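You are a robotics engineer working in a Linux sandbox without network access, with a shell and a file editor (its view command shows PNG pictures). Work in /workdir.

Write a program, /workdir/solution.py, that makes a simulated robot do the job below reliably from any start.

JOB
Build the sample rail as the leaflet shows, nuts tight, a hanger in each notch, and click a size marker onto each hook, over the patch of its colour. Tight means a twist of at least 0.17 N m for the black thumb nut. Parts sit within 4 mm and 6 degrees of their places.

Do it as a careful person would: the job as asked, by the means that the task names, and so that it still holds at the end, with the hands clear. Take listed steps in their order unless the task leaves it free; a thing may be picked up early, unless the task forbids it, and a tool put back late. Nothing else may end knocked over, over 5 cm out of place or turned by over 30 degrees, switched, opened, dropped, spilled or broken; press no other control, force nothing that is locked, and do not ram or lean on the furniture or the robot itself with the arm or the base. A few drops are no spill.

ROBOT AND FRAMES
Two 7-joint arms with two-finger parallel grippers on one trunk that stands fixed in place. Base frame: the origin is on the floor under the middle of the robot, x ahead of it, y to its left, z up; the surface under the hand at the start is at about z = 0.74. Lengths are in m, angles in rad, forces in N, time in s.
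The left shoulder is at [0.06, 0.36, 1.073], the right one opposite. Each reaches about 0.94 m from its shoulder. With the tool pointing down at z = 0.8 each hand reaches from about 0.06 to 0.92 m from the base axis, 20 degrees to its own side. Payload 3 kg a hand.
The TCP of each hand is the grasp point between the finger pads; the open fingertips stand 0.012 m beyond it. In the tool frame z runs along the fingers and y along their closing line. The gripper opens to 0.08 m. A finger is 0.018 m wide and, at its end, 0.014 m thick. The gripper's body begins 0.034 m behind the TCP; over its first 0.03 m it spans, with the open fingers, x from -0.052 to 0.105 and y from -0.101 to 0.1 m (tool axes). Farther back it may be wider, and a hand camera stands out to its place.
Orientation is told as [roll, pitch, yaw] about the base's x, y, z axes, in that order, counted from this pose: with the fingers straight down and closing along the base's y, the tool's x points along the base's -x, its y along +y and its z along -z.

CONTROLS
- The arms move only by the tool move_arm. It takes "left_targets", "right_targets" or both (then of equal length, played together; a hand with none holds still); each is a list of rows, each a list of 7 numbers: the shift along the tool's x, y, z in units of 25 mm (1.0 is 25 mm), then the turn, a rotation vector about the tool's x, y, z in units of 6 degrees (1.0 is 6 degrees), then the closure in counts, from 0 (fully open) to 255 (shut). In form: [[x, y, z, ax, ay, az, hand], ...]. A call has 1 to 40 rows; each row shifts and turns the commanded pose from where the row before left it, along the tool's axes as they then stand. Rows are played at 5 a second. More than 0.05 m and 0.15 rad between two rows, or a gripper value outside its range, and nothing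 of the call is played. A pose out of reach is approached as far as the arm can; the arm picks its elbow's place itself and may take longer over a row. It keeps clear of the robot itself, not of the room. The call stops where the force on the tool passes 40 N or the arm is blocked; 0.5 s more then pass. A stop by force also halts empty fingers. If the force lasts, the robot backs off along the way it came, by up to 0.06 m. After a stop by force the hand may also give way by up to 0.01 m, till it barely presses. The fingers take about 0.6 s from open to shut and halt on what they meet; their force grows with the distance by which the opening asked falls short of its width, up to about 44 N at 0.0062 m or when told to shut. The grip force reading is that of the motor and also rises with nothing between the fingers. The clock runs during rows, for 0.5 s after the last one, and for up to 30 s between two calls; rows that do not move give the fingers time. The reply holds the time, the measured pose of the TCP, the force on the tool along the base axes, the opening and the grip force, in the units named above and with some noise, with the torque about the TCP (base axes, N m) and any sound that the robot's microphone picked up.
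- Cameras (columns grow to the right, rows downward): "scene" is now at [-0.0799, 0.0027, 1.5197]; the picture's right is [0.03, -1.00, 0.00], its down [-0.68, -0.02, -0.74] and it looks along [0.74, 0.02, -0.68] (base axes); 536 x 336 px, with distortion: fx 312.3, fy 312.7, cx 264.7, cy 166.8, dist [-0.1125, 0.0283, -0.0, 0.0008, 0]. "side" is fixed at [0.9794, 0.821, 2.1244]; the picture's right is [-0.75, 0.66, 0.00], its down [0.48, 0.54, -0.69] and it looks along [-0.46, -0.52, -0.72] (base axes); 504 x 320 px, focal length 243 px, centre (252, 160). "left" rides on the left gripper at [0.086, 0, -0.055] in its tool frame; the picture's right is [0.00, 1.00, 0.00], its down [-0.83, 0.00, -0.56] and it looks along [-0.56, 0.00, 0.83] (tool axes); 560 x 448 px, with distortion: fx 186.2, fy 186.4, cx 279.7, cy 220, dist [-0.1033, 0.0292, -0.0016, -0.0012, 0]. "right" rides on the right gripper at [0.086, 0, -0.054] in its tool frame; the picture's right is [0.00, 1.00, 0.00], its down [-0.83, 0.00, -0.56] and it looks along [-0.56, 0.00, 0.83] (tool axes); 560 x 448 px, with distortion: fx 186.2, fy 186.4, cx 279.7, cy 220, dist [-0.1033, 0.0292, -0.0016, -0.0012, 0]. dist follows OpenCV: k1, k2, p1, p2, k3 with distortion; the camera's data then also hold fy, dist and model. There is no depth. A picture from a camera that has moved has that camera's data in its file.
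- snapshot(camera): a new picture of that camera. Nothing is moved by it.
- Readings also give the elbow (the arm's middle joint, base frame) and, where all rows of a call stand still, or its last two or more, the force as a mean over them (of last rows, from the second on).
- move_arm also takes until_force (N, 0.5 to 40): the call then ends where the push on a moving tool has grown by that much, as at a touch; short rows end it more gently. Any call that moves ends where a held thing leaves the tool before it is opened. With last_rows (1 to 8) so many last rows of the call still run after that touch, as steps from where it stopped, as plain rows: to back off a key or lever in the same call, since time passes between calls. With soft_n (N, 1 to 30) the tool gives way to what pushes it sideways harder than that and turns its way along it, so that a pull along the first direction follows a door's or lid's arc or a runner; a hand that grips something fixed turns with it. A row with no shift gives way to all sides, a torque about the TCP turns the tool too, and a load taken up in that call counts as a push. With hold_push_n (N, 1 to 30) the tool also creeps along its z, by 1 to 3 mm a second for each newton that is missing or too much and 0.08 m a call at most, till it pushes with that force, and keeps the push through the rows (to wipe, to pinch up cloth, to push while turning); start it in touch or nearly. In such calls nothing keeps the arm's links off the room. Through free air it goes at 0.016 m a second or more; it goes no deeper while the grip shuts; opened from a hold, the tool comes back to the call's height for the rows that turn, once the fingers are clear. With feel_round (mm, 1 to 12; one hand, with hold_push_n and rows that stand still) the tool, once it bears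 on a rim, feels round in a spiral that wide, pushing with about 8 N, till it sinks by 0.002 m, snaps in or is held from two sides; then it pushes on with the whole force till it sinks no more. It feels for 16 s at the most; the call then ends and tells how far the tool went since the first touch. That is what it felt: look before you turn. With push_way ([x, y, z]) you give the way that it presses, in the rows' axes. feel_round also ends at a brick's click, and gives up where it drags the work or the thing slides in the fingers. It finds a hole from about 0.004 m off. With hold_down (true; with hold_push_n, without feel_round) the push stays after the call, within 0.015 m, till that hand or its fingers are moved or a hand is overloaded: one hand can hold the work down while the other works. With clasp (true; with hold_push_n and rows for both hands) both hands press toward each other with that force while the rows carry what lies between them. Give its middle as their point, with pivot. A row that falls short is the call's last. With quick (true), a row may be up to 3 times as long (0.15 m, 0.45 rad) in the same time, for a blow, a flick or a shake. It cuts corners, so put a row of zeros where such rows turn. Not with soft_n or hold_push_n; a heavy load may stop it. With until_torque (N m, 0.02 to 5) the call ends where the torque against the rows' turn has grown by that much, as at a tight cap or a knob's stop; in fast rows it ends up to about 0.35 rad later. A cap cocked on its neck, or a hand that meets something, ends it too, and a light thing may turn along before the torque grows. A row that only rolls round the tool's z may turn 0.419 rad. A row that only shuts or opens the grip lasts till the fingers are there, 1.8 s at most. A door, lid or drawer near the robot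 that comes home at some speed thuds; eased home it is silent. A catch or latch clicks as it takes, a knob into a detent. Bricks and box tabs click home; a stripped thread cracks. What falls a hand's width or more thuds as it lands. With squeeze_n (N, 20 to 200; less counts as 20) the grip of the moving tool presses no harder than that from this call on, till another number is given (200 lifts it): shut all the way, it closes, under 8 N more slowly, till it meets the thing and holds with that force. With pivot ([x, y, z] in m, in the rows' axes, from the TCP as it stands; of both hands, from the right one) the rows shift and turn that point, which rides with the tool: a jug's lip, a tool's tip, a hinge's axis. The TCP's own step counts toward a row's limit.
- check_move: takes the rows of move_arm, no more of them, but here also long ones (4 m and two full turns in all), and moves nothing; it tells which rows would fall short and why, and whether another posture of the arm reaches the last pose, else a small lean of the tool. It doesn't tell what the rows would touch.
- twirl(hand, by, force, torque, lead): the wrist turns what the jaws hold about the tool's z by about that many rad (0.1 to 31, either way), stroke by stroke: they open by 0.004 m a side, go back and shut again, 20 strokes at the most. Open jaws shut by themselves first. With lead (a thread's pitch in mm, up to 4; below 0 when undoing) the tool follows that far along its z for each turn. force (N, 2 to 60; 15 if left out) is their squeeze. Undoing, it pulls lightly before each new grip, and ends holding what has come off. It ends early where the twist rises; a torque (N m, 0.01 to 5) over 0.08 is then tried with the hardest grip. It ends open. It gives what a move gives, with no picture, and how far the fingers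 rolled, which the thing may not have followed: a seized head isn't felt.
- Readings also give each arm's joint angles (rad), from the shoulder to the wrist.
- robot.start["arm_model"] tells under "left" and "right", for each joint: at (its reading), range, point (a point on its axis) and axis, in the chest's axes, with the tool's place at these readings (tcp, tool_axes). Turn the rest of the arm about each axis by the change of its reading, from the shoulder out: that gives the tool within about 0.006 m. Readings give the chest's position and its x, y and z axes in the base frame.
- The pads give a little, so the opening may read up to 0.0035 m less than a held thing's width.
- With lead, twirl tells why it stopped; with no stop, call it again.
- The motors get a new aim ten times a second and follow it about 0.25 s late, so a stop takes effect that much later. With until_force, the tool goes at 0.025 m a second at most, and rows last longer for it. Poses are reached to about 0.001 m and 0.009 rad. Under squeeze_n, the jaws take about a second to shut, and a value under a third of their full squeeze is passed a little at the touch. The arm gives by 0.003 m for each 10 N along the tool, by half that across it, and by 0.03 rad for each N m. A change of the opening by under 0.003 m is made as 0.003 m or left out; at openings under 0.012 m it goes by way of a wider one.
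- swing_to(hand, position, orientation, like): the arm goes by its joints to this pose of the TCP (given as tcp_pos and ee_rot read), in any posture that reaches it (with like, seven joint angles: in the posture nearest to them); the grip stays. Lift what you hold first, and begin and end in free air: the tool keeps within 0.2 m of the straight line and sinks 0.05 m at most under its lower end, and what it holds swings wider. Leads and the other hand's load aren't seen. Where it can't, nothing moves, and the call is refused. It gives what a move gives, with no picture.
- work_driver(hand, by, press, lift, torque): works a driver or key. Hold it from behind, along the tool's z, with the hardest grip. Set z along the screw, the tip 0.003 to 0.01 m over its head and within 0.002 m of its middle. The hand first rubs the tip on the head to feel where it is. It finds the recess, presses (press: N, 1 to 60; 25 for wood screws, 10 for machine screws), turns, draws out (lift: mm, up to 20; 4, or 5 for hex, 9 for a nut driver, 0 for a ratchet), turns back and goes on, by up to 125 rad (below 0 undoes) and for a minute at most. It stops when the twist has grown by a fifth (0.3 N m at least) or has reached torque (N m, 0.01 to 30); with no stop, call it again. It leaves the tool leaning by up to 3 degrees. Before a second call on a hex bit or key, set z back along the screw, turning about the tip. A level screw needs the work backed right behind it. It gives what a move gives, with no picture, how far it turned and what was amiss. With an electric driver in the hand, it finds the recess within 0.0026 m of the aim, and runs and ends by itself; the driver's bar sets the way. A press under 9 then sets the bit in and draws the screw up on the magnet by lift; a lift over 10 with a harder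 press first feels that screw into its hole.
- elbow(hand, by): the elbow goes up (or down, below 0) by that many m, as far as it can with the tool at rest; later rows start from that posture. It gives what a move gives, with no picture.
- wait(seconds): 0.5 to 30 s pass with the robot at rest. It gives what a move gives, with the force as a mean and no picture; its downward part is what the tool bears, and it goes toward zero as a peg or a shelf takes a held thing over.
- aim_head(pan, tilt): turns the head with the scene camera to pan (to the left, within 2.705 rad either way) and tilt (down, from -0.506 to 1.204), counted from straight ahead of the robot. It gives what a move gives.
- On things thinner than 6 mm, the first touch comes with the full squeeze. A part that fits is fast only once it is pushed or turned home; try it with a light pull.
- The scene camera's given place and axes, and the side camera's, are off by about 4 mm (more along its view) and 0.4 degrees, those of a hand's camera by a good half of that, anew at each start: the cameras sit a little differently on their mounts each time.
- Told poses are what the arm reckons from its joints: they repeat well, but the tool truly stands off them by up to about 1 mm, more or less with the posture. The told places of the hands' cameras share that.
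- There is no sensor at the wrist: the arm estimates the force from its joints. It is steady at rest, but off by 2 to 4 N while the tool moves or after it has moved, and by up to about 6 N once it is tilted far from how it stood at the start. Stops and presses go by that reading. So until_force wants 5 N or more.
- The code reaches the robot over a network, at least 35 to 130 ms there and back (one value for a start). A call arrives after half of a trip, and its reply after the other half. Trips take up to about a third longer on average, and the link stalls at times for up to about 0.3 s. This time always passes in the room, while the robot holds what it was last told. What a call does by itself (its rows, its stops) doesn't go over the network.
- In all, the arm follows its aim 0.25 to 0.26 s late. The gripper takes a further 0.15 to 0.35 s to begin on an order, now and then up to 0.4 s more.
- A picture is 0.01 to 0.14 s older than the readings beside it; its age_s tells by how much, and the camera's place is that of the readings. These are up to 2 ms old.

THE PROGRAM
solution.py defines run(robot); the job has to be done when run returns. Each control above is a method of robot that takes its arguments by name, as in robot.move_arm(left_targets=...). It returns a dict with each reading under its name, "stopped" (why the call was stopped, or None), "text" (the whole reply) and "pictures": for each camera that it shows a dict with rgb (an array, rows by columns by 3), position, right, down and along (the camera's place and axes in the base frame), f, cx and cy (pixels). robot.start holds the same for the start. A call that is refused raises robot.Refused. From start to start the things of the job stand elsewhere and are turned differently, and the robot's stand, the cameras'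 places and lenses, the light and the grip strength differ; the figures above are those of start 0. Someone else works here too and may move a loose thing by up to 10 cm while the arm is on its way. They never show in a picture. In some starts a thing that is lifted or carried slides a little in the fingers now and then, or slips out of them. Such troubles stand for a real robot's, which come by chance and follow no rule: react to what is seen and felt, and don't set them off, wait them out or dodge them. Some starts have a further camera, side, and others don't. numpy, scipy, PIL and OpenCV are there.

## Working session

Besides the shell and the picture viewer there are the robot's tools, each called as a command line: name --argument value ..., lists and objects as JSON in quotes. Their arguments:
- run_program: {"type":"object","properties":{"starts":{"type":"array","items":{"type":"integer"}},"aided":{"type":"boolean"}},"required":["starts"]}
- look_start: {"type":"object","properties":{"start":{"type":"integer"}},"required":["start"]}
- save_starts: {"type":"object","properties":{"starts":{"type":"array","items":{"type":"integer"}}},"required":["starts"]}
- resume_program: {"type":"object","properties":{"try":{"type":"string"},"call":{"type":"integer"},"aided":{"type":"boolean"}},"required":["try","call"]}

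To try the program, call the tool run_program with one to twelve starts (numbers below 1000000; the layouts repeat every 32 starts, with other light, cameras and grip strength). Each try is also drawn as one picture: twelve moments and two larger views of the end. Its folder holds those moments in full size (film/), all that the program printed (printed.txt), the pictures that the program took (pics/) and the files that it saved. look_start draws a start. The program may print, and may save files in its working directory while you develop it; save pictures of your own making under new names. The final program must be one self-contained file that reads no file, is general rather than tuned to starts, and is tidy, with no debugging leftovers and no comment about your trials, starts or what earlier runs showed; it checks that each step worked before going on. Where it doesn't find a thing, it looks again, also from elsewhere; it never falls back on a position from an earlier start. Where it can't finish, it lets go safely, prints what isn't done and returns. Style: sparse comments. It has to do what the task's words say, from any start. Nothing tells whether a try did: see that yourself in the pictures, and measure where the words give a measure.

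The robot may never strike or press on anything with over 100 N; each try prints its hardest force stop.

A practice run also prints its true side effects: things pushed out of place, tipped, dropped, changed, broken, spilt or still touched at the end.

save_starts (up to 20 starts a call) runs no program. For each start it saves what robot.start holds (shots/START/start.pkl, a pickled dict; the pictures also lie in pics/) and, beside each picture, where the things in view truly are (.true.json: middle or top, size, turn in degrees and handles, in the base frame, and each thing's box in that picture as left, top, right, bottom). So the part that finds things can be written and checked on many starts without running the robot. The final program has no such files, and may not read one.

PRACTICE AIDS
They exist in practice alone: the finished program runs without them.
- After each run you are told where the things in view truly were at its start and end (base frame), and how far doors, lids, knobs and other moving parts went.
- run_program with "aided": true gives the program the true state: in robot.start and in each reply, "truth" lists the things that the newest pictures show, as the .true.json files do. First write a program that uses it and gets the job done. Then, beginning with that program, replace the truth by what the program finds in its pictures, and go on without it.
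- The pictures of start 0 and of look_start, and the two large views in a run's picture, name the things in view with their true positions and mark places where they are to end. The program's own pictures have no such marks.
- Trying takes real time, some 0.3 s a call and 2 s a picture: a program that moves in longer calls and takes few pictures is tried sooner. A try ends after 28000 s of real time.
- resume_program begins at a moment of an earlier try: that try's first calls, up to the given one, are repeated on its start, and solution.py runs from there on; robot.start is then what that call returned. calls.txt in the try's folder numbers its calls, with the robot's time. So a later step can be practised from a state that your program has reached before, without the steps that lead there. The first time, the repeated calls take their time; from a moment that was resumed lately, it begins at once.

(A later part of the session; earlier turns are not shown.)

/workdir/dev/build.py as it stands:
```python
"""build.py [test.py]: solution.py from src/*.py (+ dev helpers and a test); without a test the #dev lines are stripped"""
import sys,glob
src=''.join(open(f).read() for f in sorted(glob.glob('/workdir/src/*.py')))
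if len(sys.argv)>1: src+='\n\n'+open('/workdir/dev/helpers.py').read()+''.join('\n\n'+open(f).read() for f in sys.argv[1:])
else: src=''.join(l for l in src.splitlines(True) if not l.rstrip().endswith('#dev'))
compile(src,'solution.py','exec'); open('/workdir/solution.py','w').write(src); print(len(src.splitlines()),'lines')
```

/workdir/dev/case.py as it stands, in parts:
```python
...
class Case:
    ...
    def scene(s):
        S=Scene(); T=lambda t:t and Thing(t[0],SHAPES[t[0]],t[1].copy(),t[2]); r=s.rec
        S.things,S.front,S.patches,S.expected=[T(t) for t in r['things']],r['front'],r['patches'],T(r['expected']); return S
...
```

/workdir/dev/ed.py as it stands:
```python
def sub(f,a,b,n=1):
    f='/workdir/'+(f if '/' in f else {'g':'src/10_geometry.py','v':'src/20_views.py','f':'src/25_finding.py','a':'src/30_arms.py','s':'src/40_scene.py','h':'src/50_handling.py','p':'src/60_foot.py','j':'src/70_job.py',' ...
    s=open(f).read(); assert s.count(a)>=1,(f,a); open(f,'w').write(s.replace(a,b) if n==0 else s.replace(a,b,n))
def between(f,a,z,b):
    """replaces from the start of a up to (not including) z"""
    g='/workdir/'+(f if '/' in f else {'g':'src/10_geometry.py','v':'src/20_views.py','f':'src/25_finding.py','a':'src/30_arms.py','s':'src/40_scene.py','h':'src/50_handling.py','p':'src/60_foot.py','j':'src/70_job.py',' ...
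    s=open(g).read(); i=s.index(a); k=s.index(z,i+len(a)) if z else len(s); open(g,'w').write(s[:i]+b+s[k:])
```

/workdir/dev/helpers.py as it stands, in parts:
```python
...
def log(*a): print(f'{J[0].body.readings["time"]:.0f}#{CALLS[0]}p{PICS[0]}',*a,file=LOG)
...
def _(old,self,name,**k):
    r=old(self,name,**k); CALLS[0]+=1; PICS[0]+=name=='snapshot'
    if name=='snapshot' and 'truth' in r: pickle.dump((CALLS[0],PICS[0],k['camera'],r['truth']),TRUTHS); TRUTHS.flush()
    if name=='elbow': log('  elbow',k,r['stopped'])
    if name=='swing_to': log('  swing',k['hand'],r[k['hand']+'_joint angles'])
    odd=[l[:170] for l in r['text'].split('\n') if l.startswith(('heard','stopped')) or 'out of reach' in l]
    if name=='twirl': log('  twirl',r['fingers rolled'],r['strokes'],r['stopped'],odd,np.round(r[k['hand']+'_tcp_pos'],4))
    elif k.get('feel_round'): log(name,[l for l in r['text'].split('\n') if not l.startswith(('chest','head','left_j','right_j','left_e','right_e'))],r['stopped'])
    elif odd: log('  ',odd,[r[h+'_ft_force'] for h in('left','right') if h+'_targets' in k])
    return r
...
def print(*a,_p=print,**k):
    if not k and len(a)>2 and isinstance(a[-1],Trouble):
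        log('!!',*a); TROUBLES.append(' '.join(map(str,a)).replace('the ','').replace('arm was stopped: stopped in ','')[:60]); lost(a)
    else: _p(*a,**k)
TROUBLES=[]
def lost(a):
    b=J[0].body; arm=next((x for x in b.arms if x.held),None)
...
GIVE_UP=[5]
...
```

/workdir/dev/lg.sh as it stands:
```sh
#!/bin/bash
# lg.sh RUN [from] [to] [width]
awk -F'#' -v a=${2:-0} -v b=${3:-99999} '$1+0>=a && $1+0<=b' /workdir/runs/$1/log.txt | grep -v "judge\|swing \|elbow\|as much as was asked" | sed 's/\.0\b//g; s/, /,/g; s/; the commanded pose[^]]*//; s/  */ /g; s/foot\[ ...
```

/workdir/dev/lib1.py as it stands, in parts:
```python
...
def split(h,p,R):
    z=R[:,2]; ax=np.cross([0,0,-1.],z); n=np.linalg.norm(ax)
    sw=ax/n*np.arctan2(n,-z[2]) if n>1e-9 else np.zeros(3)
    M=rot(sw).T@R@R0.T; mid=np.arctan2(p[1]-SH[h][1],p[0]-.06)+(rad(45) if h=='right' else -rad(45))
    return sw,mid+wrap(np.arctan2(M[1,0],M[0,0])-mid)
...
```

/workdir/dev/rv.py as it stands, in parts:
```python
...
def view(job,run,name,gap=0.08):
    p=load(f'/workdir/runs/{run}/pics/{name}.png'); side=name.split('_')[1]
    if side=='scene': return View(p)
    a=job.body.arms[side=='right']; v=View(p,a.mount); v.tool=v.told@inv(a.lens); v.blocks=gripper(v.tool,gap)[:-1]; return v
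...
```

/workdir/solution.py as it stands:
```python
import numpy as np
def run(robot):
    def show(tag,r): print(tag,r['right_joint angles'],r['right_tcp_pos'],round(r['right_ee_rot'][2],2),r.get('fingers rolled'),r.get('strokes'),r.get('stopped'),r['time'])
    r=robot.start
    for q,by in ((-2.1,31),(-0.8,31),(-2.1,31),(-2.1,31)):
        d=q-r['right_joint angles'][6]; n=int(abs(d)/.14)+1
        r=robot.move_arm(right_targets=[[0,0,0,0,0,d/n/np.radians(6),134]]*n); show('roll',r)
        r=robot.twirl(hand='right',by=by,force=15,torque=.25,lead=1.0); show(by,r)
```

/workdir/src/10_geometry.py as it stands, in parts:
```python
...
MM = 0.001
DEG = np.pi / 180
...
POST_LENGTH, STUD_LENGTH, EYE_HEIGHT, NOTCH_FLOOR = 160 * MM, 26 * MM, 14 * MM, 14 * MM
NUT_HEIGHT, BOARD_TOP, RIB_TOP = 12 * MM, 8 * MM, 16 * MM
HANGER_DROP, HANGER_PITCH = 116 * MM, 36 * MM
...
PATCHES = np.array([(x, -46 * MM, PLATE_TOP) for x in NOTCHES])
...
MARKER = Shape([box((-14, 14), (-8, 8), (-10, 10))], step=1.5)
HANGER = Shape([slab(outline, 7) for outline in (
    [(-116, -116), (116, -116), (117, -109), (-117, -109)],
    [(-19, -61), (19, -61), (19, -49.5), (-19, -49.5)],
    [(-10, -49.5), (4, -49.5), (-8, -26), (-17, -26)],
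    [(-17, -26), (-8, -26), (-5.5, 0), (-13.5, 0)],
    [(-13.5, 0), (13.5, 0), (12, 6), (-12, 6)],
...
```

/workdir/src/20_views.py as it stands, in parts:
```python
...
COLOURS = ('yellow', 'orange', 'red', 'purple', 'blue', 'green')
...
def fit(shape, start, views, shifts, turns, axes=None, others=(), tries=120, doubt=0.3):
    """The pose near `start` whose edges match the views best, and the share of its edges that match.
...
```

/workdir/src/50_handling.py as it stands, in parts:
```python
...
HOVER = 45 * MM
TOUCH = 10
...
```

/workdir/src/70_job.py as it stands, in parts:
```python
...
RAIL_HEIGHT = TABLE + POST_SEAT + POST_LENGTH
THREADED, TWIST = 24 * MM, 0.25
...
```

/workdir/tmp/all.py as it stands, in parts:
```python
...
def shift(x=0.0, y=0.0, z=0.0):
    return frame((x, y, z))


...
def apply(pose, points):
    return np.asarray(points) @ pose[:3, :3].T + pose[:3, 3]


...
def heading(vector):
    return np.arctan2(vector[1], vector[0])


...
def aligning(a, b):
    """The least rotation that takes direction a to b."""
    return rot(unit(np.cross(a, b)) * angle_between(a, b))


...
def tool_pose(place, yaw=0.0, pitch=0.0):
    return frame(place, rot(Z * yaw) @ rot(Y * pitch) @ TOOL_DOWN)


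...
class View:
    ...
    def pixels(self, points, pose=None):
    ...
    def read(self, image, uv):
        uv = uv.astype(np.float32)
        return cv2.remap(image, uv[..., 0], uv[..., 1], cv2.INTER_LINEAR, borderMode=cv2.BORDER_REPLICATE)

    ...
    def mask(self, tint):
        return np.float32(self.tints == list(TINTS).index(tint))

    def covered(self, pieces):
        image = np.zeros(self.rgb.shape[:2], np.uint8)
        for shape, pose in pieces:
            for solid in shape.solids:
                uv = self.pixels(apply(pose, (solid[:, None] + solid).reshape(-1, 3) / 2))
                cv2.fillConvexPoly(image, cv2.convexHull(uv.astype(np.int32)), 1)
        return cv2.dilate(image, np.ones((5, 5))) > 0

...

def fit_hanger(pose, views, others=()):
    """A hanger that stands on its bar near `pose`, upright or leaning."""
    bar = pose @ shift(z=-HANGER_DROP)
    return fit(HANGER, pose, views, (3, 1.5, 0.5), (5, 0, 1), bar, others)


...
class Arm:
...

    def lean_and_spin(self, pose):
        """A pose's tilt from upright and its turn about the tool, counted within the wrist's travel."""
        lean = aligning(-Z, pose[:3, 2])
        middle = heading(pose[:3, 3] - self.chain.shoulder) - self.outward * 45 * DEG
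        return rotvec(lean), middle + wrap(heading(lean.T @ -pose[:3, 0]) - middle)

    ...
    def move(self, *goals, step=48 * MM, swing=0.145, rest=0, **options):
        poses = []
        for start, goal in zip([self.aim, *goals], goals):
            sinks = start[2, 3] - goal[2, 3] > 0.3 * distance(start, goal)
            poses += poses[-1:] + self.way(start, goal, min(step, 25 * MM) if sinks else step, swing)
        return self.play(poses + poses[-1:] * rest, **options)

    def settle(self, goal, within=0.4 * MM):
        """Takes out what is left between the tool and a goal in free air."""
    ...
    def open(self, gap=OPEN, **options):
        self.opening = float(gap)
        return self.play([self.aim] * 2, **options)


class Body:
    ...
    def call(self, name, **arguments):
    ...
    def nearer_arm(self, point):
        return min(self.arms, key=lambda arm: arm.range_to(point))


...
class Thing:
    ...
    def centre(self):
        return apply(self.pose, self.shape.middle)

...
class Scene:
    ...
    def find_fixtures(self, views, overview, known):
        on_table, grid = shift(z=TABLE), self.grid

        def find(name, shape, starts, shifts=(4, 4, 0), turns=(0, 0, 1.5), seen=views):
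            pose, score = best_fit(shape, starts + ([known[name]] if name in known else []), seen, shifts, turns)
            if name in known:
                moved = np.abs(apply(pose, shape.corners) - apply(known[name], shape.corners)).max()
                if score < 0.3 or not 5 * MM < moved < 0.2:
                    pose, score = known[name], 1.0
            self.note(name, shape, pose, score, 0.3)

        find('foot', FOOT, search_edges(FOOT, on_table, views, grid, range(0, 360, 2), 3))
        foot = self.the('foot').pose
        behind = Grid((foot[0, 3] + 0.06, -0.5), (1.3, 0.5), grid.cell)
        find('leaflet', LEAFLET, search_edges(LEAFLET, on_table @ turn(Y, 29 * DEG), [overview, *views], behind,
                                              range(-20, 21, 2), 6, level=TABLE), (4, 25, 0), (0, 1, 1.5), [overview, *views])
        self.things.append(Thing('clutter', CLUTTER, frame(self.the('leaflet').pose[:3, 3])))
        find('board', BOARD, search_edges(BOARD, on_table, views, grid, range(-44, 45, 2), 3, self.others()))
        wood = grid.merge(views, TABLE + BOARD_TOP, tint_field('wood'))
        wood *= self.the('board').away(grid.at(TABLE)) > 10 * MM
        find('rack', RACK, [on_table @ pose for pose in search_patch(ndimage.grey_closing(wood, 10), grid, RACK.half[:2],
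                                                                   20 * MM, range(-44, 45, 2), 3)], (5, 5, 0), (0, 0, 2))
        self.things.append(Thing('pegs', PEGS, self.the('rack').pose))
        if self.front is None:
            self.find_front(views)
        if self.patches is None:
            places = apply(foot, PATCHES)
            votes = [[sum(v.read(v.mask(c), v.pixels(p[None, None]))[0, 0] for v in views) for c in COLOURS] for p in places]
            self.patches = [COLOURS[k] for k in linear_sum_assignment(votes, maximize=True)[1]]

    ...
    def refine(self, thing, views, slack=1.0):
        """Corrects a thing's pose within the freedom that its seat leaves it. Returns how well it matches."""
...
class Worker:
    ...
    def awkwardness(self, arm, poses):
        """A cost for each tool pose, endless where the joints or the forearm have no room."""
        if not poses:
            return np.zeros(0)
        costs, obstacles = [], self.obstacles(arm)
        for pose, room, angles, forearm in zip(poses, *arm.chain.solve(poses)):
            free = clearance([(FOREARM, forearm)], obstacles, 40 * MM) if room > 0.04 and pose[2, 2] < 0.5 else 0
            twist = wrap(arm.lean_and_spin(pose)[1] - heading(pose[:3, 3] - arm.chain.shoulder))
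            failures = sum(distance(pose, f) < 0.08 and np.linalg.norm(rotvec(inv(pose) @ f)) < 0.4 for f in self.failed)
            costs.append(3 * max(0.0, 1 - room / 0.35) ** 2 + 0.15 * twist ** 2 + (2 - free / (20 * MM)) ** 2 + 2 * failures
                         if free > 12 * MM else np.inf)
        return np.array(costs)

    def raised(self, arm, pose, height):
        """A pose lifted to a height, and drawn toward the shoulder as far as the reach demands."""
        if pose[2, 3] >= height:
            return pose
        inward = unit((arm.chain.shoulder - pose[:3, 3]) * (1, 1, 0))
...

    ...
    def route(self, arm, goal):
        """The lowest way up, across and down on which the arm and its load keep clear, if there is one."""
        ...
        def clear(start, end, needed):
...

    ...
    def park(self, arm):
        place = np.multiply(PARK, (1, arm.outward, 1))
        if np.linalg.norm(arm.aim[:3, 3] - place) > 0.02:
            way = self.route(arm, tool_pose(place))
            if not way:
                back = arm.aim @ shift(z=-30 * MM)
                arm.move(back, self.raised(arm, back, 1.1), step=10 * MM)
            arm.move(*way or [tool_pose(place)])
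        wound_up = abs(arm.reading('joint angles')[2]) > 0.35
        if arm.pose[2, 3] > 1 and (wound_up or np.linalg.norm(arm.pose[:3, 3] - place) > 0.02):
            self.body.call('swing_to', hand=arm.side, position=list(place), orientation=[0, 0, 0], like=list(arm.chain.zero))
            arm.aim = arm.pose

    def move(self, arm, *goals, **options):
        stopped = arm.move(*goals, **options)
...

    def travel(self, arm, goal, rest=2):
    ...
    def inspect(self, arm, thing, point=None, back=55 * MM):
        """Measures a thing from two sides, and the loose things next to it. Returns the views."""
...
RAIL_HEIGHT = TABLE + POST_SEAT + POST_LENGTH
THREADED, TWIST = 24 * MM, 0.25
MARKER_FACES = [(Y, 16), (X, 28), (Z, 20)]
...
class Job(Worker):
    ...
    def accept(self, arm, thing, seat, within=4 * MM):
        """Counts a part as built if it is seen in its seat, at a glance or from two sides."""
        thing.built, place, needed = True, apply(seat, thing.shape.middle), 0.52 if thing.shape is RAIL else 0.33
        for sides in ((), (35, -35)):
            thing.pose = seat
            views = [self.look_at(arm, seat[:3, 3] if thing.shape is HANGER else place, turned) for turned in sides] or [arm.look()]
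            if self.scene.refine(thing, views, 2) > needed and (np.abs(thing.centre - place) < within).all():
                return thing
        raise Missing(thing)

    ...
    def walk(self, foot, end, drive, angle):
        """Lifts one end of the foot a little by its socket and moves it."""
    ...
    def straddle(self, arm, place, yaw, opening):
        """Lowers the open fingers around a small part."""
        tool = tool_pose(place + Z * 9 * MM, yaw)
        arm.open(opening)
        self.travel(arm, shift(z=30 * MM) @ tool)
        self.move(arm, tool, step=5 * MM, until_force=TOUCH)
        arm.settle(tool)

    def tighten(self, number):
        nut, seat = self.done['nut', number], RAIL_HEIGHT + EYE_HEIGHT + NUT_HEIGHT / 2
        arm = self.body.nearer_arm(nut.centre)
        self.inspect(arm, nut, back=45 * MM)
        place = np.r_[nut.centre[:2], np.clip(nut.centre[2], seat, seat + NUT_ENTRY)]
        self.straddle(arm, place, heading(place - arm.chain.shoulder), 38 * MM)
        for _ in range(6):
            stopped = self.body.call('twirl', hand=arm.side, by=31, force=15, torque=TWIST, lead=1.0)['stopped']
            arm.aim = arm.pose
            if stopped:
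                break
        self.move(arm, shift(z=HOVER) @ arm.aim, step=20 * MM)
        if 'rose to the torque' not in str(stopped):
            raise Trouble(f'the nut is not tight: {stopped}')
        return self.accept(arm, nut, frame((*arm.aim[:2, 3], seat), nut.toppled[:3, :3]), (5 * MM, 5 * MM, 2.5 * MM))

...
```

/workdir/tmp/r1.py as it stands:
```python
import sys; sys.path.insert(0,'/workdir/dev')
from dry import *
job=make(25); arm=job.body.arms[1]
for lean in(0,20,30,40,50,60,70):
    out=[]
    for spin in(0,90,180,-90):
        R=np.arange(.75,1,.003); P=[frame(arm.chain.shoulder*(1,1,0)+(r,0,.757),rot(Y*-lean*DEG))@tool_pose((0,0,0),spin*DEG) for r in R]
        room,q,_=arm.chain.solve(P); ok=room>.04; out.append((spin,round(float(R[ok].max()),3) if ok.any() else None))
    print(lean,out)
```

```bash
cd /workdir/dev; cat > ../tmp/e1.py <<'E'
from ed import *
between('f','def fit_hanger(',None,'''def fit_hanger(slot, views):
    """A hanger that stands on its bar somewhere along a slot of the rack, upright or leaning."""
    best = None, 0.0
    for pose in (slot @ shift(along * MM) for along in (0, 20, -20, 40, -40, 60, -60)):
        best = max(fit(HANGER, pose, views, (3, 1.5, 0.5), (5, 0, 1), pose @ shift(z=-HANGER_DROP)), best, key=score_of)
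        if not 0.27 < best[1] < 0.57:
            break
    return best
''')
sub('v','''    def covered(self, pieces):''','''    def shows(self, tint, points):
        """The share of these points that appear in a tint."""
        return self.read(self.mask(tint), self.pixels(np.reshape(points, (1, -1, 3)))).mean()

    def covered(self, pieces):''')
sub('s','''            places = apply(foot, PATCHES)
            votes = [[sum(v.read(v.mask(c), v.pixels(p[None, None]))[0, 0] for v in views) for c in COLOURS] for p in places]
''','''            votes = [[sum(view.shows(colour, place) for view in views) for colour in COLOURS] for place in apply(foot, PATCHES)]
''')
sub('j','''            if self.scene.refine(thing, views, 2) > needed and (np.abs(thing.centre - place) < within).all():
''','''            tinted = thing.shape is not MARKER or any(view.shows(thing.name, apply(seat, MARKER.corners / 2)) > 0.4 for view in views)
            if tinted and self.scene.refine(thing, views, 2) > needed and (np.abs(thing.centre - place) < within).all():
''')
sub('a','''    def lean_and_spin(self, pose):
        """A pose's tilt from upright and its turn about the tool, counted within the wrist's travel."""
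        lean = aligning(-Z, pose[:3, 2])
        middle = heading(pose[:3, 3] - self.chain.shoulder) - self.outward * 45 * DEG
''','''    def middle_spin(self, place):
        """The tool's turn at a place when the wrist is in the middle of its travel."""
        return heading(place - self.chain.shoulder) - self.outward * 45 * DEG

    def lean_and_spin(self, pose):
        """A pose's tilt from upright and its turn about the tool, counted within the wrist's travel."""
        lean, middle = aligning(-Z, pose[:3, 2]), self.middle_spin(pose[:3, 3])
''')
between('j','''        self.straddle(arm, place, heading(place - arm.chain.shoulder), 38 * MM)''','''        self.move(arm, shift(z=HOVER) @ arm.aim, step=20 * MM)
        if 'rose''','''        tool = self.straddle(arm, place, arm.middle_spin(place) + STROKE / 2, 38 * MM)
        for strokes in range(1, 25):
            stopped = self.body.call('twirl', hand=arm.side, by=STROKE, force=15, torque=TWIST, lead=PITCH / MM)['stopped']
            arm.aim = arm.pose
            if stopped:
                break
            lower = shift(z=max(-PITCH * strokes * STROKE / (2 * np.pi), seat - place[2])) @ tool
            self.move(arm, lower, rest=1)
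            arm.settle(lower, 0.8 * MM)
''')
sub('j','''        """Lowers the open fingers around a small part."""''','''        """Lowers the open fingers around a small part. Returns the tool's pose."""''')
sub('j','''        self.move(arm, tool, step=5 * MM, until_force=TOUCH)
        arm.settle(tool)
''','''        self.move(arm, tool, step=5 * MM, until_force=TOUCH)
        arm.settle(tool)
        return tool
''')
sub('j','THREADED, TWIST = 24 * MM, 0.25','THREADED = 24 * MM\nPITCH, STROKE, TWIST = 1 * MM, 2.6, 0.25')
between('h','''            way = self.route(arm, tool_pose(place))
            if not way:''','''        wound_up =''','''            way = self.route(arm, tool_pose(place))
            if not way or arm.move(*way):
                back = arm.aim @ shift(z=-30 * MM)
                arm.move(back, self.raised(arm, back, 1.1), step=10 * MM)
                arm.move(tool_pose(place))
''')
E
python ../tmp/e1.py 2>&1 || PYTHONPATH=$PYTHONPATH:. python ../tmp/e1.py; cat ../tmp/dr.py; python ../tmp/dr.py | grep -v "hang\|post\|rail" | cut -c1-150
```

```text
Traceback (most recent call last):
  File "/workdir/dev/../tmp/e1.py", line 1, in <module>
    from ed import *
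ModuleNotFoundError: No module named 'ed'
import re,glob,numpy as np
n=0; picks=dict(m=0,h=0)
for f in sorted(glob.glob('runs/0[123]*/log.txt')):
    L=open(f).read().split('\n'); foot=None
    picks['m']+=sum(' press 19' in l for l in L); picks['h']+=sum('== hanger' in l for l in L)
    for i,l in enumerate(L):
        m=re.search(r'refit 2 \S+ +rail \[([^\]]*)\]',l)
        if m: foot=np.array(eval(m[1]))
        if 'DROP' in l and re.search('DROP (hanger|yellow|orange|red|purple|blue|green)',l):
            m=re.findall(r'\[([^\[\]]*)\]',l); a,b=np.array(eval(m[0])),np.array(eval(m[2]))
            if np.linalg.norm((a-b)[:2])<40: continue
            name=l.split('DROP ')[1].split()[0]; forced=any('forced' in x for x in L[max(0,i-3):i])
            s=next((x for x in L[i:] if 'survey' in x),''); seen=re.findall(name[:4]+r'\[([^\]]*)\]',s); seen=[eval(x) for x in seen if name!='hanger' or eval(x)[2]<805]
            t=l.split('truth')[1]; t=[q[0] for q in eval(t)]
            print(f[5:17],'F' if forced else ' ',name,'at',(b-foot*[1,1,0]).round(),'truth',[(np.array(q)-foot*[1,1,0]).round().tolist() for q in t],'seen',[(np.array(q)-foot*[1,1,0]).round().tolist() for q in seen])
print(picks)
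{'m': 0, 'h': 0}
```

```bash
cd /workdir; grep -c "STROKE" src/70_job.py; sed -i 's/0\[123\]\*/0[1234]*/' tmp/dr.py; python tmp/dr.py | grep -v "hanger" | sed 's/\.0//g' | cut -c1-150; echo; grep -h "DROP \(yel\|ora\|red\|pur\|blu\|gre\)" runs/0[1-4]*/log.txt | wc -l; sed -n '/^TABLE/,/^def gripper/p' src/10_geometry.py | head -90; sed -n '/^def gripper/,/^def resting/p' src/10_geometry.py
```

```text
4
020_start190   red at [ 25. -76. 993.] truth [[20, -62, 757]] seen [[20, -64, 754]]
022_start227 F green at [ -2. 101. 975.] truth [] seen []
022_start229 F yellow at [  13. -101.  974.] truth [[285, -28, 748]] seen [[284, -28, 748]]
022_start250 F yellow at [  35. -409.  790.] truth [[68, -412, 756]] seen [[70, -408, 759]]
022_start250 F purple at [ -19. -381.  791.] truth [[4, -390, 756]] seen [[5, -390, 757]]
022_start252 F red at [  92. -409.  811.] truth [[105, -400, 756]] seen [[107, -399, 757]]
022_start253 F red at [  3. -19. 950.] truth [[2, -19, 941]] seen [[161, -403, 760]]
037_start330 F blue at [  55. -173.  993.] truth [] seen [[115, -294, 759]]
037_start335 F red at [ 20. -59. 993.] truth [[61, -135, 759]] seen [[58, -140, 762]]
037_start340 F blue at [  6.  61. 974.] truth [] seen [[4, 60, 942]]
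037_start342 F purple at [  54. -238.  993.] truth [[44, -344, 758]] seen [[43, -344, 758]]
037_start345   blue at [ 12. -99. 993.] truth [] seen [[-21, -202, 762]]
037_start350 F yellow at [ -1. -99. 949.] truth [[-1, -99, 941]] seen [[115, -384, 760]]
037_start350 F orange at [  26. -266.  996.] truth [[-52, -314, 756]] seen [[-53, -313, 757]]
037_start350 F green at [ 10.  11. 993.] truth [] seen [[255, -59, 754]]
038_start423   yellow at [  46. -209.  957.] truth [] seen [[79, -362, 756]]
038_start425   purple at [  46. -123.  993.] truth [] seen [[71, -175, 756]]
038_start430   red at [ 14. -56. 992.] truth [] seen [[15, -123, 757]]
043_start449   blue at [ -18. -240.  993.] truth [] seen []
043_start479   purple at [  76. -165.  992.] truth [[101, -192, 748]] seen [[102, -189, 748]]
{'m': 349, 'h': 517}

35
TABLE = 0.74


class Trouble(Exception):
    """A step did not work."""


class Missing(Trouble):
    def __init__(self, thing):
        super().__init__(f'the {thing.name} is not where it should be')
        self.thing = thing


@contextlib.contextmanager
def imagined(subject, **state):
    """Lets plans be tried as if an arm or a thing were in another state."""
    real = {name: getattr(subject, name) for name in state}
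    vars(subject).update(state)
    try:
        yield
    finally:
        vars(subject).update(real)


# ---------------------------------------------------------------- poses (4 x 4 matrices)

def rot(vector):
    return cv2.Rodrigues(np.asarray(vector, float))[0]


def rotvec(matrix):
    return Rotation.from_matrix(matrix[:3, :3]).as_rotvec()


def frame(place=(0, 0, 0), axes=np.eye(3)):
    pose = np.eye(4)
    pose[:3, :3], pose[:3, 3] = axes, place
    return pose


def shift(x=0.0, y=0.0, z=0.0):
    return frame((x, y, z))


def turn(axis, angle):
    return frame(axes=rot(np.asarray(axis) * angle))


def flat(x, y, z, yaw):
    return frame((x, y, z), rot(Z * yaw))


def inv(pose):
    return frame(-pose[:3, :3].T @ pose[:3, 3], pose[:3, :3].T)


def apply(pose, points):
    return np.asarray(points) @ pose[:3, :3].T + pose[:3, 3]


def unit(vectors):
    vectors = np.asarray(vectors, float)
    return vectors / np.maximum(np.linalg.norm(vectors, axis=-1, keepdims=True), 1e-12)


def wrap(angle, period=2 * np.pi):
    return (angle + period / 2) % period - period / 2


def heading(vector):
    return np.arctan2(vector[1], vector[0])


def angle_between(a, b):
    return np.arccos(np.clip(unit(a) @ unit(b), -1, 1))


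def aligning(a, b):
    """The least rotation that takes direction a to b."""
    return rot(unit(np.cross(a, b)) * angle_between(a, b))


def distance(a, b):
    return np.linalg.norm(a[:3, 3] - b[:3, 3])


def tool_pose(place, yaw=0.0, pitch=0.0):
    return frame(place, rot(Z * yaw) @ rot(Y * pitch) @ TOOL_DOWN)


def gripper(pose, gap):
    """The gripper's pieces with their poses; the camera comes last."""
    return [(FINGER, pose @ shift(y=gap / 2)), (FINGER, pose @ turn(Z, np.pi) @ shift(y=gap / 2)),
            (PALM, pose), (CAMERA, pose)]


def resting(shape, attitude, level):
```

```bash
cd /workdir; cat tests/all.py tests/r1.py; cat > tests/r2.py <<'E'
GIVE_UP[0]=4
def WANT(step): return 'nut' in step[0]
E
python dev/build.py tests/r2.py && python dev/smoke.py 40 | tail -3; python dev/build.py tests/r2.py
```

```text
GIVE_UP[0]=11
RESURVEY[0]=1; GIVE_UP[0]=9
@wrapm(Job,'fetch')
def _(old,self,name,seat):
    h=[t for t in self.scene.loose(name) if not t.stands]
    return (h[0],self.body.nearer_arm(h[0].centre)) if h and name=='hanger' else old(self,name,seat)
FIRST=[]
def WANT(step):
    FIRST.append(step); return step==FIRST[0]
@wrapm(Job,'perform')
def _(old,self,step):
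    if FIRST and step!=FIRST[0]: raise Fatal()
    old(self,step)
2425 lines
AttributeError: 'NoneType' object has no attribute 'pose'


2425 lines
```

resume_program --try "043_start459" --call 327 --aided true

```text
start 459: the program ran to its end; ended at 1404 s after 264 calls; force stops 0; side effects: none; picture: runs/046_start459/film.png
truly, at the start (base frame, m): rail foot middle [0.754, -0.061, 0.759], turned -82.0 degrees; rail post middle [0.703, -0.347, 0.765], turned -90.0 degrees; rail post middle [0.703, -0.395, 0.765], turned -90.0 degrees; notched rail middle [0.745, -0.299, 0.765], turned 0.0 degrees; small hanger middle [0.777, 0.362, 0.812], turned -19.0 degrees; small hanger middle [0.766, 0.328, 0.812], turned -19.0 degrees; small hanger middle [0.754, 0.294, 0.812], turned -19.0 degrees; small hanger middle [0.743, 0.26, 0.812], turned -19.0 degrees; small hanger middle [0.731, 0.226, 0.812], turned -19.0 degrees; small hanger middle [0.72, 0.192, 0.812], turned -19.0 degrees; black thumb nut middle [0.843, -0.345, 0.754], turned 8.0 degrees; black thumb nut middle [0.855, -0.398, 0.754], turned -180.0 degrees; yellow size marker middle [0.668, -0.5, 0.751], turned -146.0 degrees; orange size marker middle [0.586, -0.473, 0.756], turned -17.0 degrees; red size marker middle [0.777, -0.495, 0.753], turned -122.0 degrees; purple size marker middle [0.664, -0.452, 0.758], turned 0.0 degrees
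truly, at the end (base frame, m): rail foot middle [0.639, -0.022, 0.759], turned 89.0 degrees; rail post middle [0.637, -0.17, 0.842], turned -1.0 degrees; rail post middle [0.641, 0.126, 0.842], turned -3.0 degrees; notched rail middle [0.639, -0.021, 0.918], turned 89.0 degrees; small hanger middle [0.777, 0.362, 0.812], turned -19.0 degrees; small hanger middle [0.766, 0.328, 0.812], turned -19.0 degrees; small hanger middle [0.754, 0.294, 0.812], turned -19.0 degrees; small hanger middle [0.743, 0.26, 0.812], turned -19.0 degrees; small hanger middle [0.731, 0.226, 0.812], turned -19.0 degrees; small hanger middle [0.72, 0.192, 0.812], turned -19.0 degrees; black thumb nut middle [0.637, -0.17, 0.929], turned -37.0 degrees; black thumb nut middle [0.641, 0.126, 0.929], turned -105.0 degrees; yellow size marker middle [0.668, -0.5, 0.751], turned -146.0 degrees; orange size marker middle [0.586, -0.473, 0.756], turned -17.0 degrees; red size marker middle [0.777, -0.495, 0.753], turned -122.0 degrees; purple size marker middle [0.664, -0.452, 0.758], turned 0.0 degrees
JUDGE ['hanger0[315.0, -77.0, -60.0]a162t0', 'yellow[-377.0, -37.0, -189.0]a35t66'] 1.0 2 2
```

```bash
cd /workdir; dev/lg.sh 046_start459 0 99999 150 | sed 's/None \[\]//'
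```

```text
634#331p0 == tight nut 1 cpu1 [0.1,-0.3]
640#335p2 refit 2 s0.71 nut [637,-166,934] err[1.3,0.7,-0.7] y-30.1 t3.7 /y-22 t0
658#340p2 twirl 2.601 2  [ 0.6369 -0.1659 0.9427]
672#344p2 twirl 2.601 2  [ 0.6369 -0.1661 0.9428]
686#346p2 twirl 2.601 2  [ 0.6366 -0.1659 0.9423]
699#349p2 twirl 2.601 2  [ 0.6367 -0.1665 0.9419]
712#351p2 twirl 2.601 2  [ 0.6371 -0.1662 0.9412]
727#354p2 twirl 2.601 2  [ 0.6367 -0.1671 0.9409]
743#359p2 twirl 2.601 2  [ 0.6371 -0.1657 0.9405]
756#361p2 twirl 2.601 2  [ 0.6369 -0.1658 0.9401]
770#365p2 twirl 2.601 2  [ 0.637 -0.1659 0.9396]
784#367p2 twirl 2.601 2  [ 0.6365 -0.1662 0.9396]
798#370p2 twirl 2.601 2  [ 0.6366 -0.166 0.9396]
822#374p2 twirl 2.601 3  [ 0.6363 -0.1664 0.9397]
842#376p2 twirl 2.601 3  [ 0.6367 -0.1659 0.9394]
856#379p2 twirl 2.601 2  [ 0.6358 -0.1667 0.9396]
876#382p2 twirl 0.733 2 the twist at the wrist rose to the torque asked for ['stopped: the twist at the wrist rose to the torque asked for'] [ 0.6373 
877#384p3 refine 1 s0.70 nut [637,-166,929] err[1.2,1,-0.1] y-30 t2.3 /y-39 t0
878#385p3 == nut 2 cpu2 [0.1,0.4]
888#390p5 refit 2 s0.69 post [633,128,842] err[0.6,-0.7,0] y89.4 t0.2 /y1 t0
901#396p7 refit 2 s0.80 [0.84,0.6,0.39] nut [856,-399,754] err[1.2,-0.7,0] y0 t0 /y-180 t0
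901#396p7 refit 2 s0.77 c0.5 blue [881.4,-451.5,758] y179.6 t0
908#399p8 refine 3 s0.79 nut [856,-399,754] err[1.2,-0.5,0] y0 t0 /y-180 t0
913#402p8 grasp gap22.9 33.3 r[856,-399,766] lean[-3,-9] spin-15
914#403p8 picked [0.3 1. 0. ] [0. 0. 2.] tilt-10 -> r[633,129,947] lean[9,-3] spin75 cpu1.3
918#405p9 hold [0.68 0.65] gap22.9 d[0,0,0][0,0,0] nut [633,130,960] err[-0.1,1.6,-0.2] y90 t0.4 /y-89 t1 | before [-0.1,1.6,-0.2]
925#412p10 hold [0.68 0.53] gap22.5 d[-1.3,-0,0.7][-0,-4.7,-0] nut [633,131,947] err[0.9,2.7,-0.3] y90 t4.6 /y-85 t7 | before [0.5,1.2,0.2]
932#419p11 hold [0.72 0.71] gap22.5 d[0,0,0][0,0,0] nut [633,130,946] err[1.1,3.1,-0.8] y89.8 t0.3 /y-85 t4 | before [1.1,3.1,-0.8]
938#426p12 hold [0.7 0.68] gap22.5 d[0,0,0][0,0,0] nut [632,127,946] err[0.4,2.6,-0.6] y90.4 t0.3 /y-84 t4 | before [0.4,2.6,-0.6]
944#433p13 hold [0.7 0.69] gap22.5 d[0,0,0][0,0,0] nut [631,129,946] err[0.4,3.2,-0.7] y89.8 t0.2 /y-85 t4 | before [0.4,3.2,-0.7]
951#440p14 hold [0.7 0.68] gap22.5 d[0,0,0][0,0,0] nut [634,129,947] err[0.4,3.1,-1.3] y89.8 t0.4 /y-84 t4 | before [0.4,3.1,-1.3]
957#445p14 insert [0.9 3.4] [ 0. 4.1 -0.4] [ 1.1 -0.7 3.6] [-0.01 -0.04 -0.11]
959#448p15 refine 1 s0.64 nut [633,130,935] err[1.2,0.3,0.1] y90 t2.2 /y-83 t0
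961#449p15 == tight nut 2 cpu10 [0.3,0.5]
974#456p17 refit 2 s0.77 nut [633,129,935] err[0.5,-1.2,0.3] y90.1 t3.1 /y-83 t0
990#463p17 twirl 2.601 2  [0.6319 0.1281 0.9437]
1003#465p17 twirl 2.601 2  [0.6329 0.1283 0.9435]
1016#467p17 twirl 2.601 2  [0.6319 0.1282 0.943 ]
1030#470p17 twirl 2.601 2  [0.6325 0.1279 0.9425]
1042#472p17 twirl 2.601 2  [0.6322 0.1281 0.9423]
1058#477p17 twirl 2.601 2  [0.6322 0.1283 0.9421]
1070#479p17 twirl 2.601 2  [0.6323 0.1285 0.9417]
1083#481p17 twirl 2.601 2  [0.6322 0.1286 0.9408]
1096#483p17 twirl 2.601 2  [0.6324 0.1288 0.9407]
1109#485p17 twirl 2.601 2  [0.6324 0.1287 0.9404]
1122#487p17 twirl 2.601 2  [0.6323 0.1285 0.94 ]
1134#489p17 twirl 2.601 2  [0.6317 0.1284 0.9397]
1147#491p17 twirl 2.601 2  [0.6321 0.1282 0.9395]
1185#496p17 twirl 0.209 3 it turns too hard,or the strokes slip,at about 0.23 N m ['stopped: it turns too hard,or the strokes slip,at about 0.23 N m']
1186#497p17 !! tight nut 2 - the nut is not tight: it turns too hard,or the strokes slip,at about 0.23 N m
1208#511p22 survey 0.549  hang[720,190,813] hang[743,258,813] hang[766,326,812] hang[732,224,813] hang[754,292,812] hang[778,360,812] yell[671,-503,75
1219#512p22 == tight nut 2 cpu22 [-0.3,0.1]
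1226#516p24 refit 2 s0.66 nut [635,128,930] err[-0.7,-0.7,1.4] y90.1 t2.7 /y117 t0
1244#523p24 twirl 2.601 2  [0.635 0.128 0.9394]
1276#528p24 twirl 0.209 3 it turns too hard,or the strokes slip,at about 0.21 N m ['stopped: it turns too hard,or the strokes slip,at about 0.21 N m']
1277#529p24 !! tight nut 2 - the nut is not tight: it turns too hard,or the strokes slip,at about 0.21 N m
1299#543p29 survey 0.549  hang[720,190,813] hang[743,257,813] hang[765,326,812] hang[731,224,813] hang[754,292,812] hang[777,360,812] yell[671,-501,75
1311#544p29 == tight nut 2 cpu35 [-0.3,0.2]
1318#548p31 refit 2 s0.68 nut [641,124,929] err[0.5,-0.5,-0] y88.9 t1.4 /y-38 t0
1342#555p31 twirl 1.484 3 the twist at the wrist rose to the torque asked for ['stopped: the twist at the wrist rose to the torque asked for'] [0.6404
1343#557p32 refine 1 s0.52 nut [641,124,929] err[0.2,-1.8,-0.2] y88.9 t1.8 /y-105 t0
1353#562p34 refit 2 s0.67 nut [638,-169,928] err[0.8,0.7,-0.6] y-31.2 t3.6 /y-37 t0
1353#562p34 refine 2 s0.80 foot [641,-23,760] err[1.5,-0.6,0.5] y89.2 t0 /y89 t0
1353#562p34 straighten 1 False [-146.7 0.6 188.4]
1365#568p36 refit 2 s0.68 nut [641,125,930] err[0.1,-1.3,0.9] y88.9 t3.9 /y-105 t0
1365#568p36 refine 2 s0.85 foot [638,-24,760] err[-1.5,-1.9,0.5] y88.8 t0 /y89 t0
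1365#568p36 straighten 2 False [148.6 -0.5 189.9]
1376#573p38 refit 2 s0.64 nut [638,-169,928] err[0.8,0.5,-0.5] y-31.3 t4.2 /y-37 t0
1376#573p38 refine 2 s0.80 foot [640,-23,760] err[1.4,-0.9,0.5] y89.2 t0 /y89 t0
1376#573p38 straighten 1 False [-146.6 0.5 188.5]
1388#580p40 refit 2 s0.69 nut [641,125,930] err[0,-1.1,0.6] y88.9 t2.1 /y-105 t0
1388#580p40 refine 2 s0.86 foot [638,-24,760] err[-1.3,-1.6,0.5] y88.8 t0 /y89 t0
1388#580p40 straighten 2 False [148.5 -0.3 189.6]
1398#585p42 refit 2 s0.54 rail [639,-21,918] err[0.5,0.2,0.2] y88.9 t0 /y89 t0
1404#588p42 end cpu42
```

```bash
cd /workdir/dev; cat > e.py <<'E'
from ed import *
between('j','''    def tighten(self, number):''','''        self.move(arm, shift(z=HOVER) @ arm.aim, step=20 * MM)
        if 'rose''','''    def tighten(self, number):
        """Turns a nut down stroke by stroke, with the fingertips just above the rail's teeth."""
        nut, seat = self.done['nut', number], RAIL_HEIGHT + EYE_HEIGHT + NUT_HEIGHT / 2
        arm = self.body.nearer_arm(nut.centre)
        self.inspect(arm, nut, back=45 * MM)
        tool = self.straddle(arm, np.r_[nut.centre[:2], seat + 3.7 * MM], arm.middle_spin(nut.centre) + STROKE / 2, 38 * MM)
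        for _ in range(24):
            stopped = self.body.call('twirl', hand=arm.side, by=STROKE, force=15, torque=TWIST, lead=1.0)['stopped']
            arm.aim = arm.pose
            if stopped:
                break
            self.move(arm, tool, rest=1)
            arm.settle(tool, 0.8 * MM)
''')
sub('j','THREADED = 24 * MM\nPITCH, STROKE, TWIST = 1 * MM, 2.6, 0.25','THREADED, STROKE, TWIST = 24 * MM, 2.6, 0.25')
sub('d',"    if name=='twirl': log('  twirl',r['fingers rolled'],r['strokes'],r['stopped'],odd,np.round(r[k['hand']+'_tcp_pos'],4))","""    if name=='twirl':
        TW.append((r['fingers rolled'],r['strokes'],r[k['hand']+'_joint angles'][6]))
        if r['stopped']: log('  twirl',round(sum(t[0] for t in TW),1),''.join(str(t[1]) for t in TW),'q7',min(t[2] for t in TW),max(t[2] for t in TW),r['stopped'],np.round(r[k['hand']+'_tcp_pos'],4)); TW.clear()""")
sub('d',"TROUBLES=[]\n","TROUBLES=[]; TW=[]\n")
E
python e.py; cd ..; python dev/build.py tests/r2.py
```

```text
2425 lines
```

resume_program --try "043_start459" --call 327 --aided true

```text
start 459: the program ran to its end; ended at 1200 s after 181 calls; force stops 0; side effects: none; picture: runs/047_start459/film.png
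truly, at the start (base frame, m): rail foot middle [0.754, -0.061, 0.759], turned -82.0 degrees; rail post middle [0.703, -0.347, 0.765], turned -90.0 degrees; rail post middle [0.703, -0.395, 0.765], turned -90.0 degrees; notched rail middle [0.745, -0.299, 0.765], turned 0.0 degrees; small hanger middle [0.777, 0.362, 0.812], turned -19.0 degrees; small hanger middle [0.766, 0.328, 0.812], turned -19.0 degrees; small hanger middle [0.754, 0.294, 0.812], turned -19.0 degrees; small hanger middle [0.743, 0.26, 0.812], turned -19.0 degrees; small hanger middle [0.731, 0.226, 0.812], turned -19.0 degrees; small hanger middle [0.72, 0.192, 0.812], turned -19.0 degrees; black thumb nut middle [0.843, -0.345, 0.754], turned 8.0 degrees; black thumb nut middle [0.855, -0.398, 0.754], turned -180.0 degrees; yellow size marker middle [0.668, -0.5, 0.751], turned -146.0 degrees; orange size marker middle [0.586, -0.473, 0.756], turned -17.0 degrees; red size marker middle [0.777, -0.495, 0.753], turned -122.0 degrees; purple size marker middle [0.664, -0.452, 0.758], turned 0.0 degrees
truly, at the end (base frame, m): rail foot middle [0.634, -0.019, 0.759], turned 91.0 degrees; rail post middle [0.636, -0.167, 0.842], turned -1.0 degrees; rail post middle [0.632, 0.129, 0.842], turned -1.0 degrees; notched rail middle [0.635, -0.02, 0.918], turned 91.0 degrees; small hanger middle [0.777, 0.362, 0.812], turned -19.0 degrees; small hanger middle [0.766, 0.328, 0.812], turned -19.0 degrees; small hanger middle [0.754, 0.294, 0.812], turned -19.0 degrees; small hanger middle [0.743, 0.26, 0.812], turned -19.0 degrees; small hanger middle [0.731, 0.226, 0.812], turned -19.0 degrees; small hanger middle [0.72, 0.192, 0.812], turned -19.0 degrees; black thumb nut middle [0.636, -0.167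, 0.929], turned -40.0 degrees; black thumb nut middle [0.632, 0.129, 0.929], turned -105.0 degrees; yellow size marker middle [0.668, -0.5, 0.751], turned -146.0 degrees; orange size marker middle [0.586, -0.473, 0.756], turned -17.0 degrees; red size marker middle [0.777, -0.495, 0.753], turned -122.0 degrees; purple size marker middle [0.664, -0.452, 0.758], turned 0.0 degrees
JUDGE ['hanger0[309.0, -90.0, -60.0]a160t0', 'yellow[-382.0, -26.0, -189.0]a33t66'] 1.4 2 0
```

```bash
cd /workdir; dev/lg.sh 047_start459 0 99999 150 | grep "twirl\|!!\|insert\|straigh"; sed -n '/^def box/,$p' src/10_geometry.py | sed -n '/^[A-Z_]* *[,=]/,$p' | sed '/^def gripper/,$d' | cut -c1-200
```

```text
858#382p2 twirl 38.5 222222222222223 q7 -0.845 0.536 the twist at the wrist rose to the torque asked for [ 0.6382 -0.1653 0.9416]
908#414p10 insert [0.5 1.9] [0.3 2.2 0.3] [ 0.1 -0.8 4.9] [-0.05 0.15 -0.21]
1136#469p13 twirl 37.9 222222222222223 q7 -1.937 -0.948 the twist at the wrist rose to the torque asked for [0.6324 0.1279 0.9413]
1148#477p16 straighten 1 False [-146.7 0.3 187.9]
1160#483p18 straighten 2 False [148.7 -0.6 189.2]
1170#488p20 straighten 1 False [-146.6 0.5 188. ]
1181#494p22 straighten 2 False [148.5 -0.5 189.3]
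SOCKET_X, SOCKET_TOP, PLATE_TOP = 148 * MM, 39 * MM, 10 * MM
POST_LENGTH, STUD_LENGTH, EYE_HEIGHT, NOTCH_FLOOR = 160 * MM, 26 * MM, 14 * MM, 14 * MM
NUT_HEIGHT, BOARD_TOP, RIB_TOP = 12 * MM, 8 * MM, 16 * MM
HANGER_DROP, HANGER_PITCH = 116 * MM, 36 * MM
NOTCHES = (np.arange(6) - 2.5) * 40 * MM
PATCHES = np.array([(x, -46 * MM, PLATE_TOP) for x in NOTCHES])

FOOT = Shape([box((-172, 172), (-60, 60), (0, 10))]
             + [box((x - 13.5, x + 13.5), (-13.5, 13.5), (10, 39)) for x in (-148, 148)],
             [square(x / MM, -46, 10, 9.5, 8.5) for x in NOTCHES], step=3)
POST = Shape([box((-9, 9), (-9, 9), (0, 160)), drum(2.5, 160, 186)])
RAIL = Shape([box((-137, 137), (-4.2, 4.2), (0, 14))]
             + [box((x - 11, x + 11), (-9, 9), (0, 14)) for x in (-148, 148)]
             + [slab([(x - 15, 14), (x + 15, 14), (x + 10, 18), (x - 10, 18)], 8) for x in range(-120, 121, 40)],
             [ring(4.2, z, x) for x in (-148, 148) for z in (0, 14)])
NUT = Shape([drum(12.2, -3, 6), drum(6.7, -6, -3)], [ring(3, 6), ring(4, -6)])
MARKER = Shape([box((-14, 14), (-8, 8), (-10, 10))], step=1.5)
HANGER = Shape([slab(outline, 7) for outline in (
    [(-116, -116), (116, -116), (117, -109), (-117, -109)],
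    [(-19, -61), (19, -61), (19, -49.5), (-19, -49.5)],
    [(-10, -49.5), (4, -49.5), (-8, -26), (-17, -26)],
    [(-17, -26), (-8, -26), (-5.5, 0), (-13.5, 0)],
    [(-13.5, 0), (13.5, 0), (12, 6), (-12, 6)],
    [(5.5, 0), (13.5, 0), (14, -12), (8, -14)],
    *([(s * 19, -61), (s * 19, -49.5), (s * 117, -85), (s * 112, -95)] for s in (-1, 1)),
    *([(s * 117, -85), (s * 120, -94), (s * 117, -109), (s * 112, -109), (s * 112, -95)] for s in (-1, 1)))]
    + [slab([(-8, 6), (8, 6), (6, 13), (-6, 13)], 3)])
HANGER_CORE = np.concatenate([np.linspace((a, 0, b), (c, 0, d), n) for a, b, c, d, n in (
    (-114, -112, 114, -112, 13), (-114, -92, -19, -56, 7), (114, -92, 19, -56, 7), (-2, -52, -12, -26, 3),
    (-11, -14, -9, 2, 2), (0, 4, 10, -8, 2))]) * MM
BOARD = Shape([box((-165, 165), (-105, 105), (0, 8))]
              + [box((x - 4, x + 4), (y, 95), (8, 16)) for x, y in ((-100, -42), (0, -42), (100, 61))], step=4)
RACK = Shape([box((-125, 125), (-111, 111), (0, 8))], step=6)
PEGS = Shape([box((x - 6, x + 6), (-100, 100), (8, 26)) for x in (-60, 60)], step=6)
LEAFLET = Shape([box((0, 3), (-211, 211), (0, 300))], step=8)
CLUTTER = Shape([box((-20, 200), (215, 700), (0, 100))], step=10)
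EDGE = Shape([], [[(0, -400, 0), (0, 400, 0)]], step=6)
PADS = Shape([], [[(9.9, s * 42.6, 7.8), (9.9, s * 48.5, 7.8), (9.9, s * 48.5, -5.7), (-8.1, s * 48.5, -5.7),
                   (-8.1, s * 40.6, -5.7)] for s in (-1, 1)], step=1)
FINGER = Shape([box((-10, 10), (0, 13.5), (-7, 11.5)),
                np.r_[box((-10, 10), (8, 14), (-7,)), box((-11, 11), (10, 27), (-25, -34))]])
PALM = Shape([box((-23, 23), (-102, 102), (-120, -34)), box((-52, -23), (-17, 17), (-85, -44)),
              drum(45, -260, -120)], step=5)
CAMERA = Shape([slab([(89, -48), (108, -70), (92, -86), (72, -62)], 28),
                slab([(80, -64), (80, -80), (23, -104), (23, -90)], 14)], step=4)
FOREARM = Shape([drum(52, -55, 130)[:, [0, 2, 1]], np.r_[box((-48, 48), (55, 125), (0,)), drum(60, 200, 390)]], step=15)
```

```bash
cd /workdir; cat dev/build.py; python dev/build.py; sed -n 1,25p solution.py; python -m pyflakes solution.py 2>&1 | head; python - <<'E'
import re,ast,collections
s=open('/workdir/solution.py').read(); t=ast.parse(s)
words=collections.Counter(re.findall(r'\w+',s))
names=set()
for n in ast.walk(t):
    if isinstance(n,(ast.FunctionDef,ast.ClassDef)): names.add(n.name)
    if isinstance(n,ast.Name) and isinstance(n.ctx,ast.Store): names.add(n.id)
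    if isinstance(n,ast.Attribute) and isinstance(n.ctx,ast.Store): names.add(n.attr)
    if isinstance(n,ast.alias): names.add(n.asname or n.name)
print('unused',[n for n in names if words[n]==1])
for f in ast.walk(t):
    if isinstance(f,ast.FunctionDef):
        loads={n.id for n in ast.walk(f) if isinstance(n,ast.Name) and isinstance(n.ctx,ast.Load)}
        un=[a.arg for a in f.args.args if a.arg not in loads]+[n.id for n in ast.walk(f) if isinstance(n,ast.Name) and isinstance(n.ctx,ast.Store) and n.id not in loads and n.id!='_']
        if un: print(f.name,un)
print(max(map(len,s.split('\n'))), sum(len(l)>130 for l in s.split('\n')))
print([l.strip() for l in s.split('\n') if '#' in l])
E
```

```text
"""build.py [test.py]: solution.py from src/*.py (+ dev helpers and a test); without a test the #dev lines are stripped"""
import sys,glob
src=''.join(open(f).read() for f in sorted(glob.glob('/workdir/src/*.py')))
if len(sys.argv)>1: src+='\n\n'+open('/workdir/dev/helpers.py').read()+''.join('\n\n'+open(f).read() for f in sys.argv[1:])
else: src=''.join(l for l in src.splitlines(True) if not l.rstrip().endswith('#dev'))
compile(src,'solution.py','exec'); open('/workdir/solution.py','w').write(src); print(len(src.splitlines()),'lines')
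2217 lines
"""Builds the sample rail: foot, posts, notched rail, thumb nuts, hangers and size markers."""
import collections
import contextlib
import copy
import heapq
import itertools

import cv2
import numpy as np
from scipy import fft, ndimage, signal
from scipy.optimize import linear_sum_assignment
from scipy.spatial import ConvexHull
from scipy.spatial.transform import Rotation

MM = 0.001
DEG = np.pi / 180
X, Y, Z = np.eye(3)
TOOL_DOWN = np.diag([-1.0, 1.0, -1.0])
TABLE = 0.74


class Trouble(Exception):
    """A step did not work."""


python3.13: No module named pyflakes
unused ['run']
read ['self']
awkwardness ['angles']
raised ['self']
move ['self']
check_hold ['self']
release ['self']
goals ['grip']
143 26
['# ---------------------------------------------------------------- poses (4 x 4 matrices)', '# ---------------------------------------------------------------- shapes of the parts (given in mm)', '# ---------------------------------------------------------------- pictures', '# log(red / green) and log(blue / green)', '# ---------------------------------------------------------------- finding things', '# ---------------------------------------------------------------- arms', '# ---------------------------------------------------------------- the scene', '# ---------------------------------------------------------------- handling', '# The camera sees a hook edge-on, but the pads close in as its thin top slides down between them.', '# ---------------------------------------------------------------- walking the foot into reach', '# ---------------------------------------------------------------- the job']
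```

```bash
cd /workdir/dev; cat > e.py <<'E'
from ed import *
sub('h','for pose, room, angles, forearm in zip(poses','for pose, room, _, forearm in zip(poses')
E
python e.py; cd ..; python dev/build.py tests/all.py; python dev/smoke.py 40 | tail -3; python dev/build.py tests/all.py; df -h /workdir | tail -1
```

```text
2424 lines
<run_path>.Trouble: move_arm was refused: enough


2424 lines
/dev/vda        252G  8.1G   74G  10% /
```

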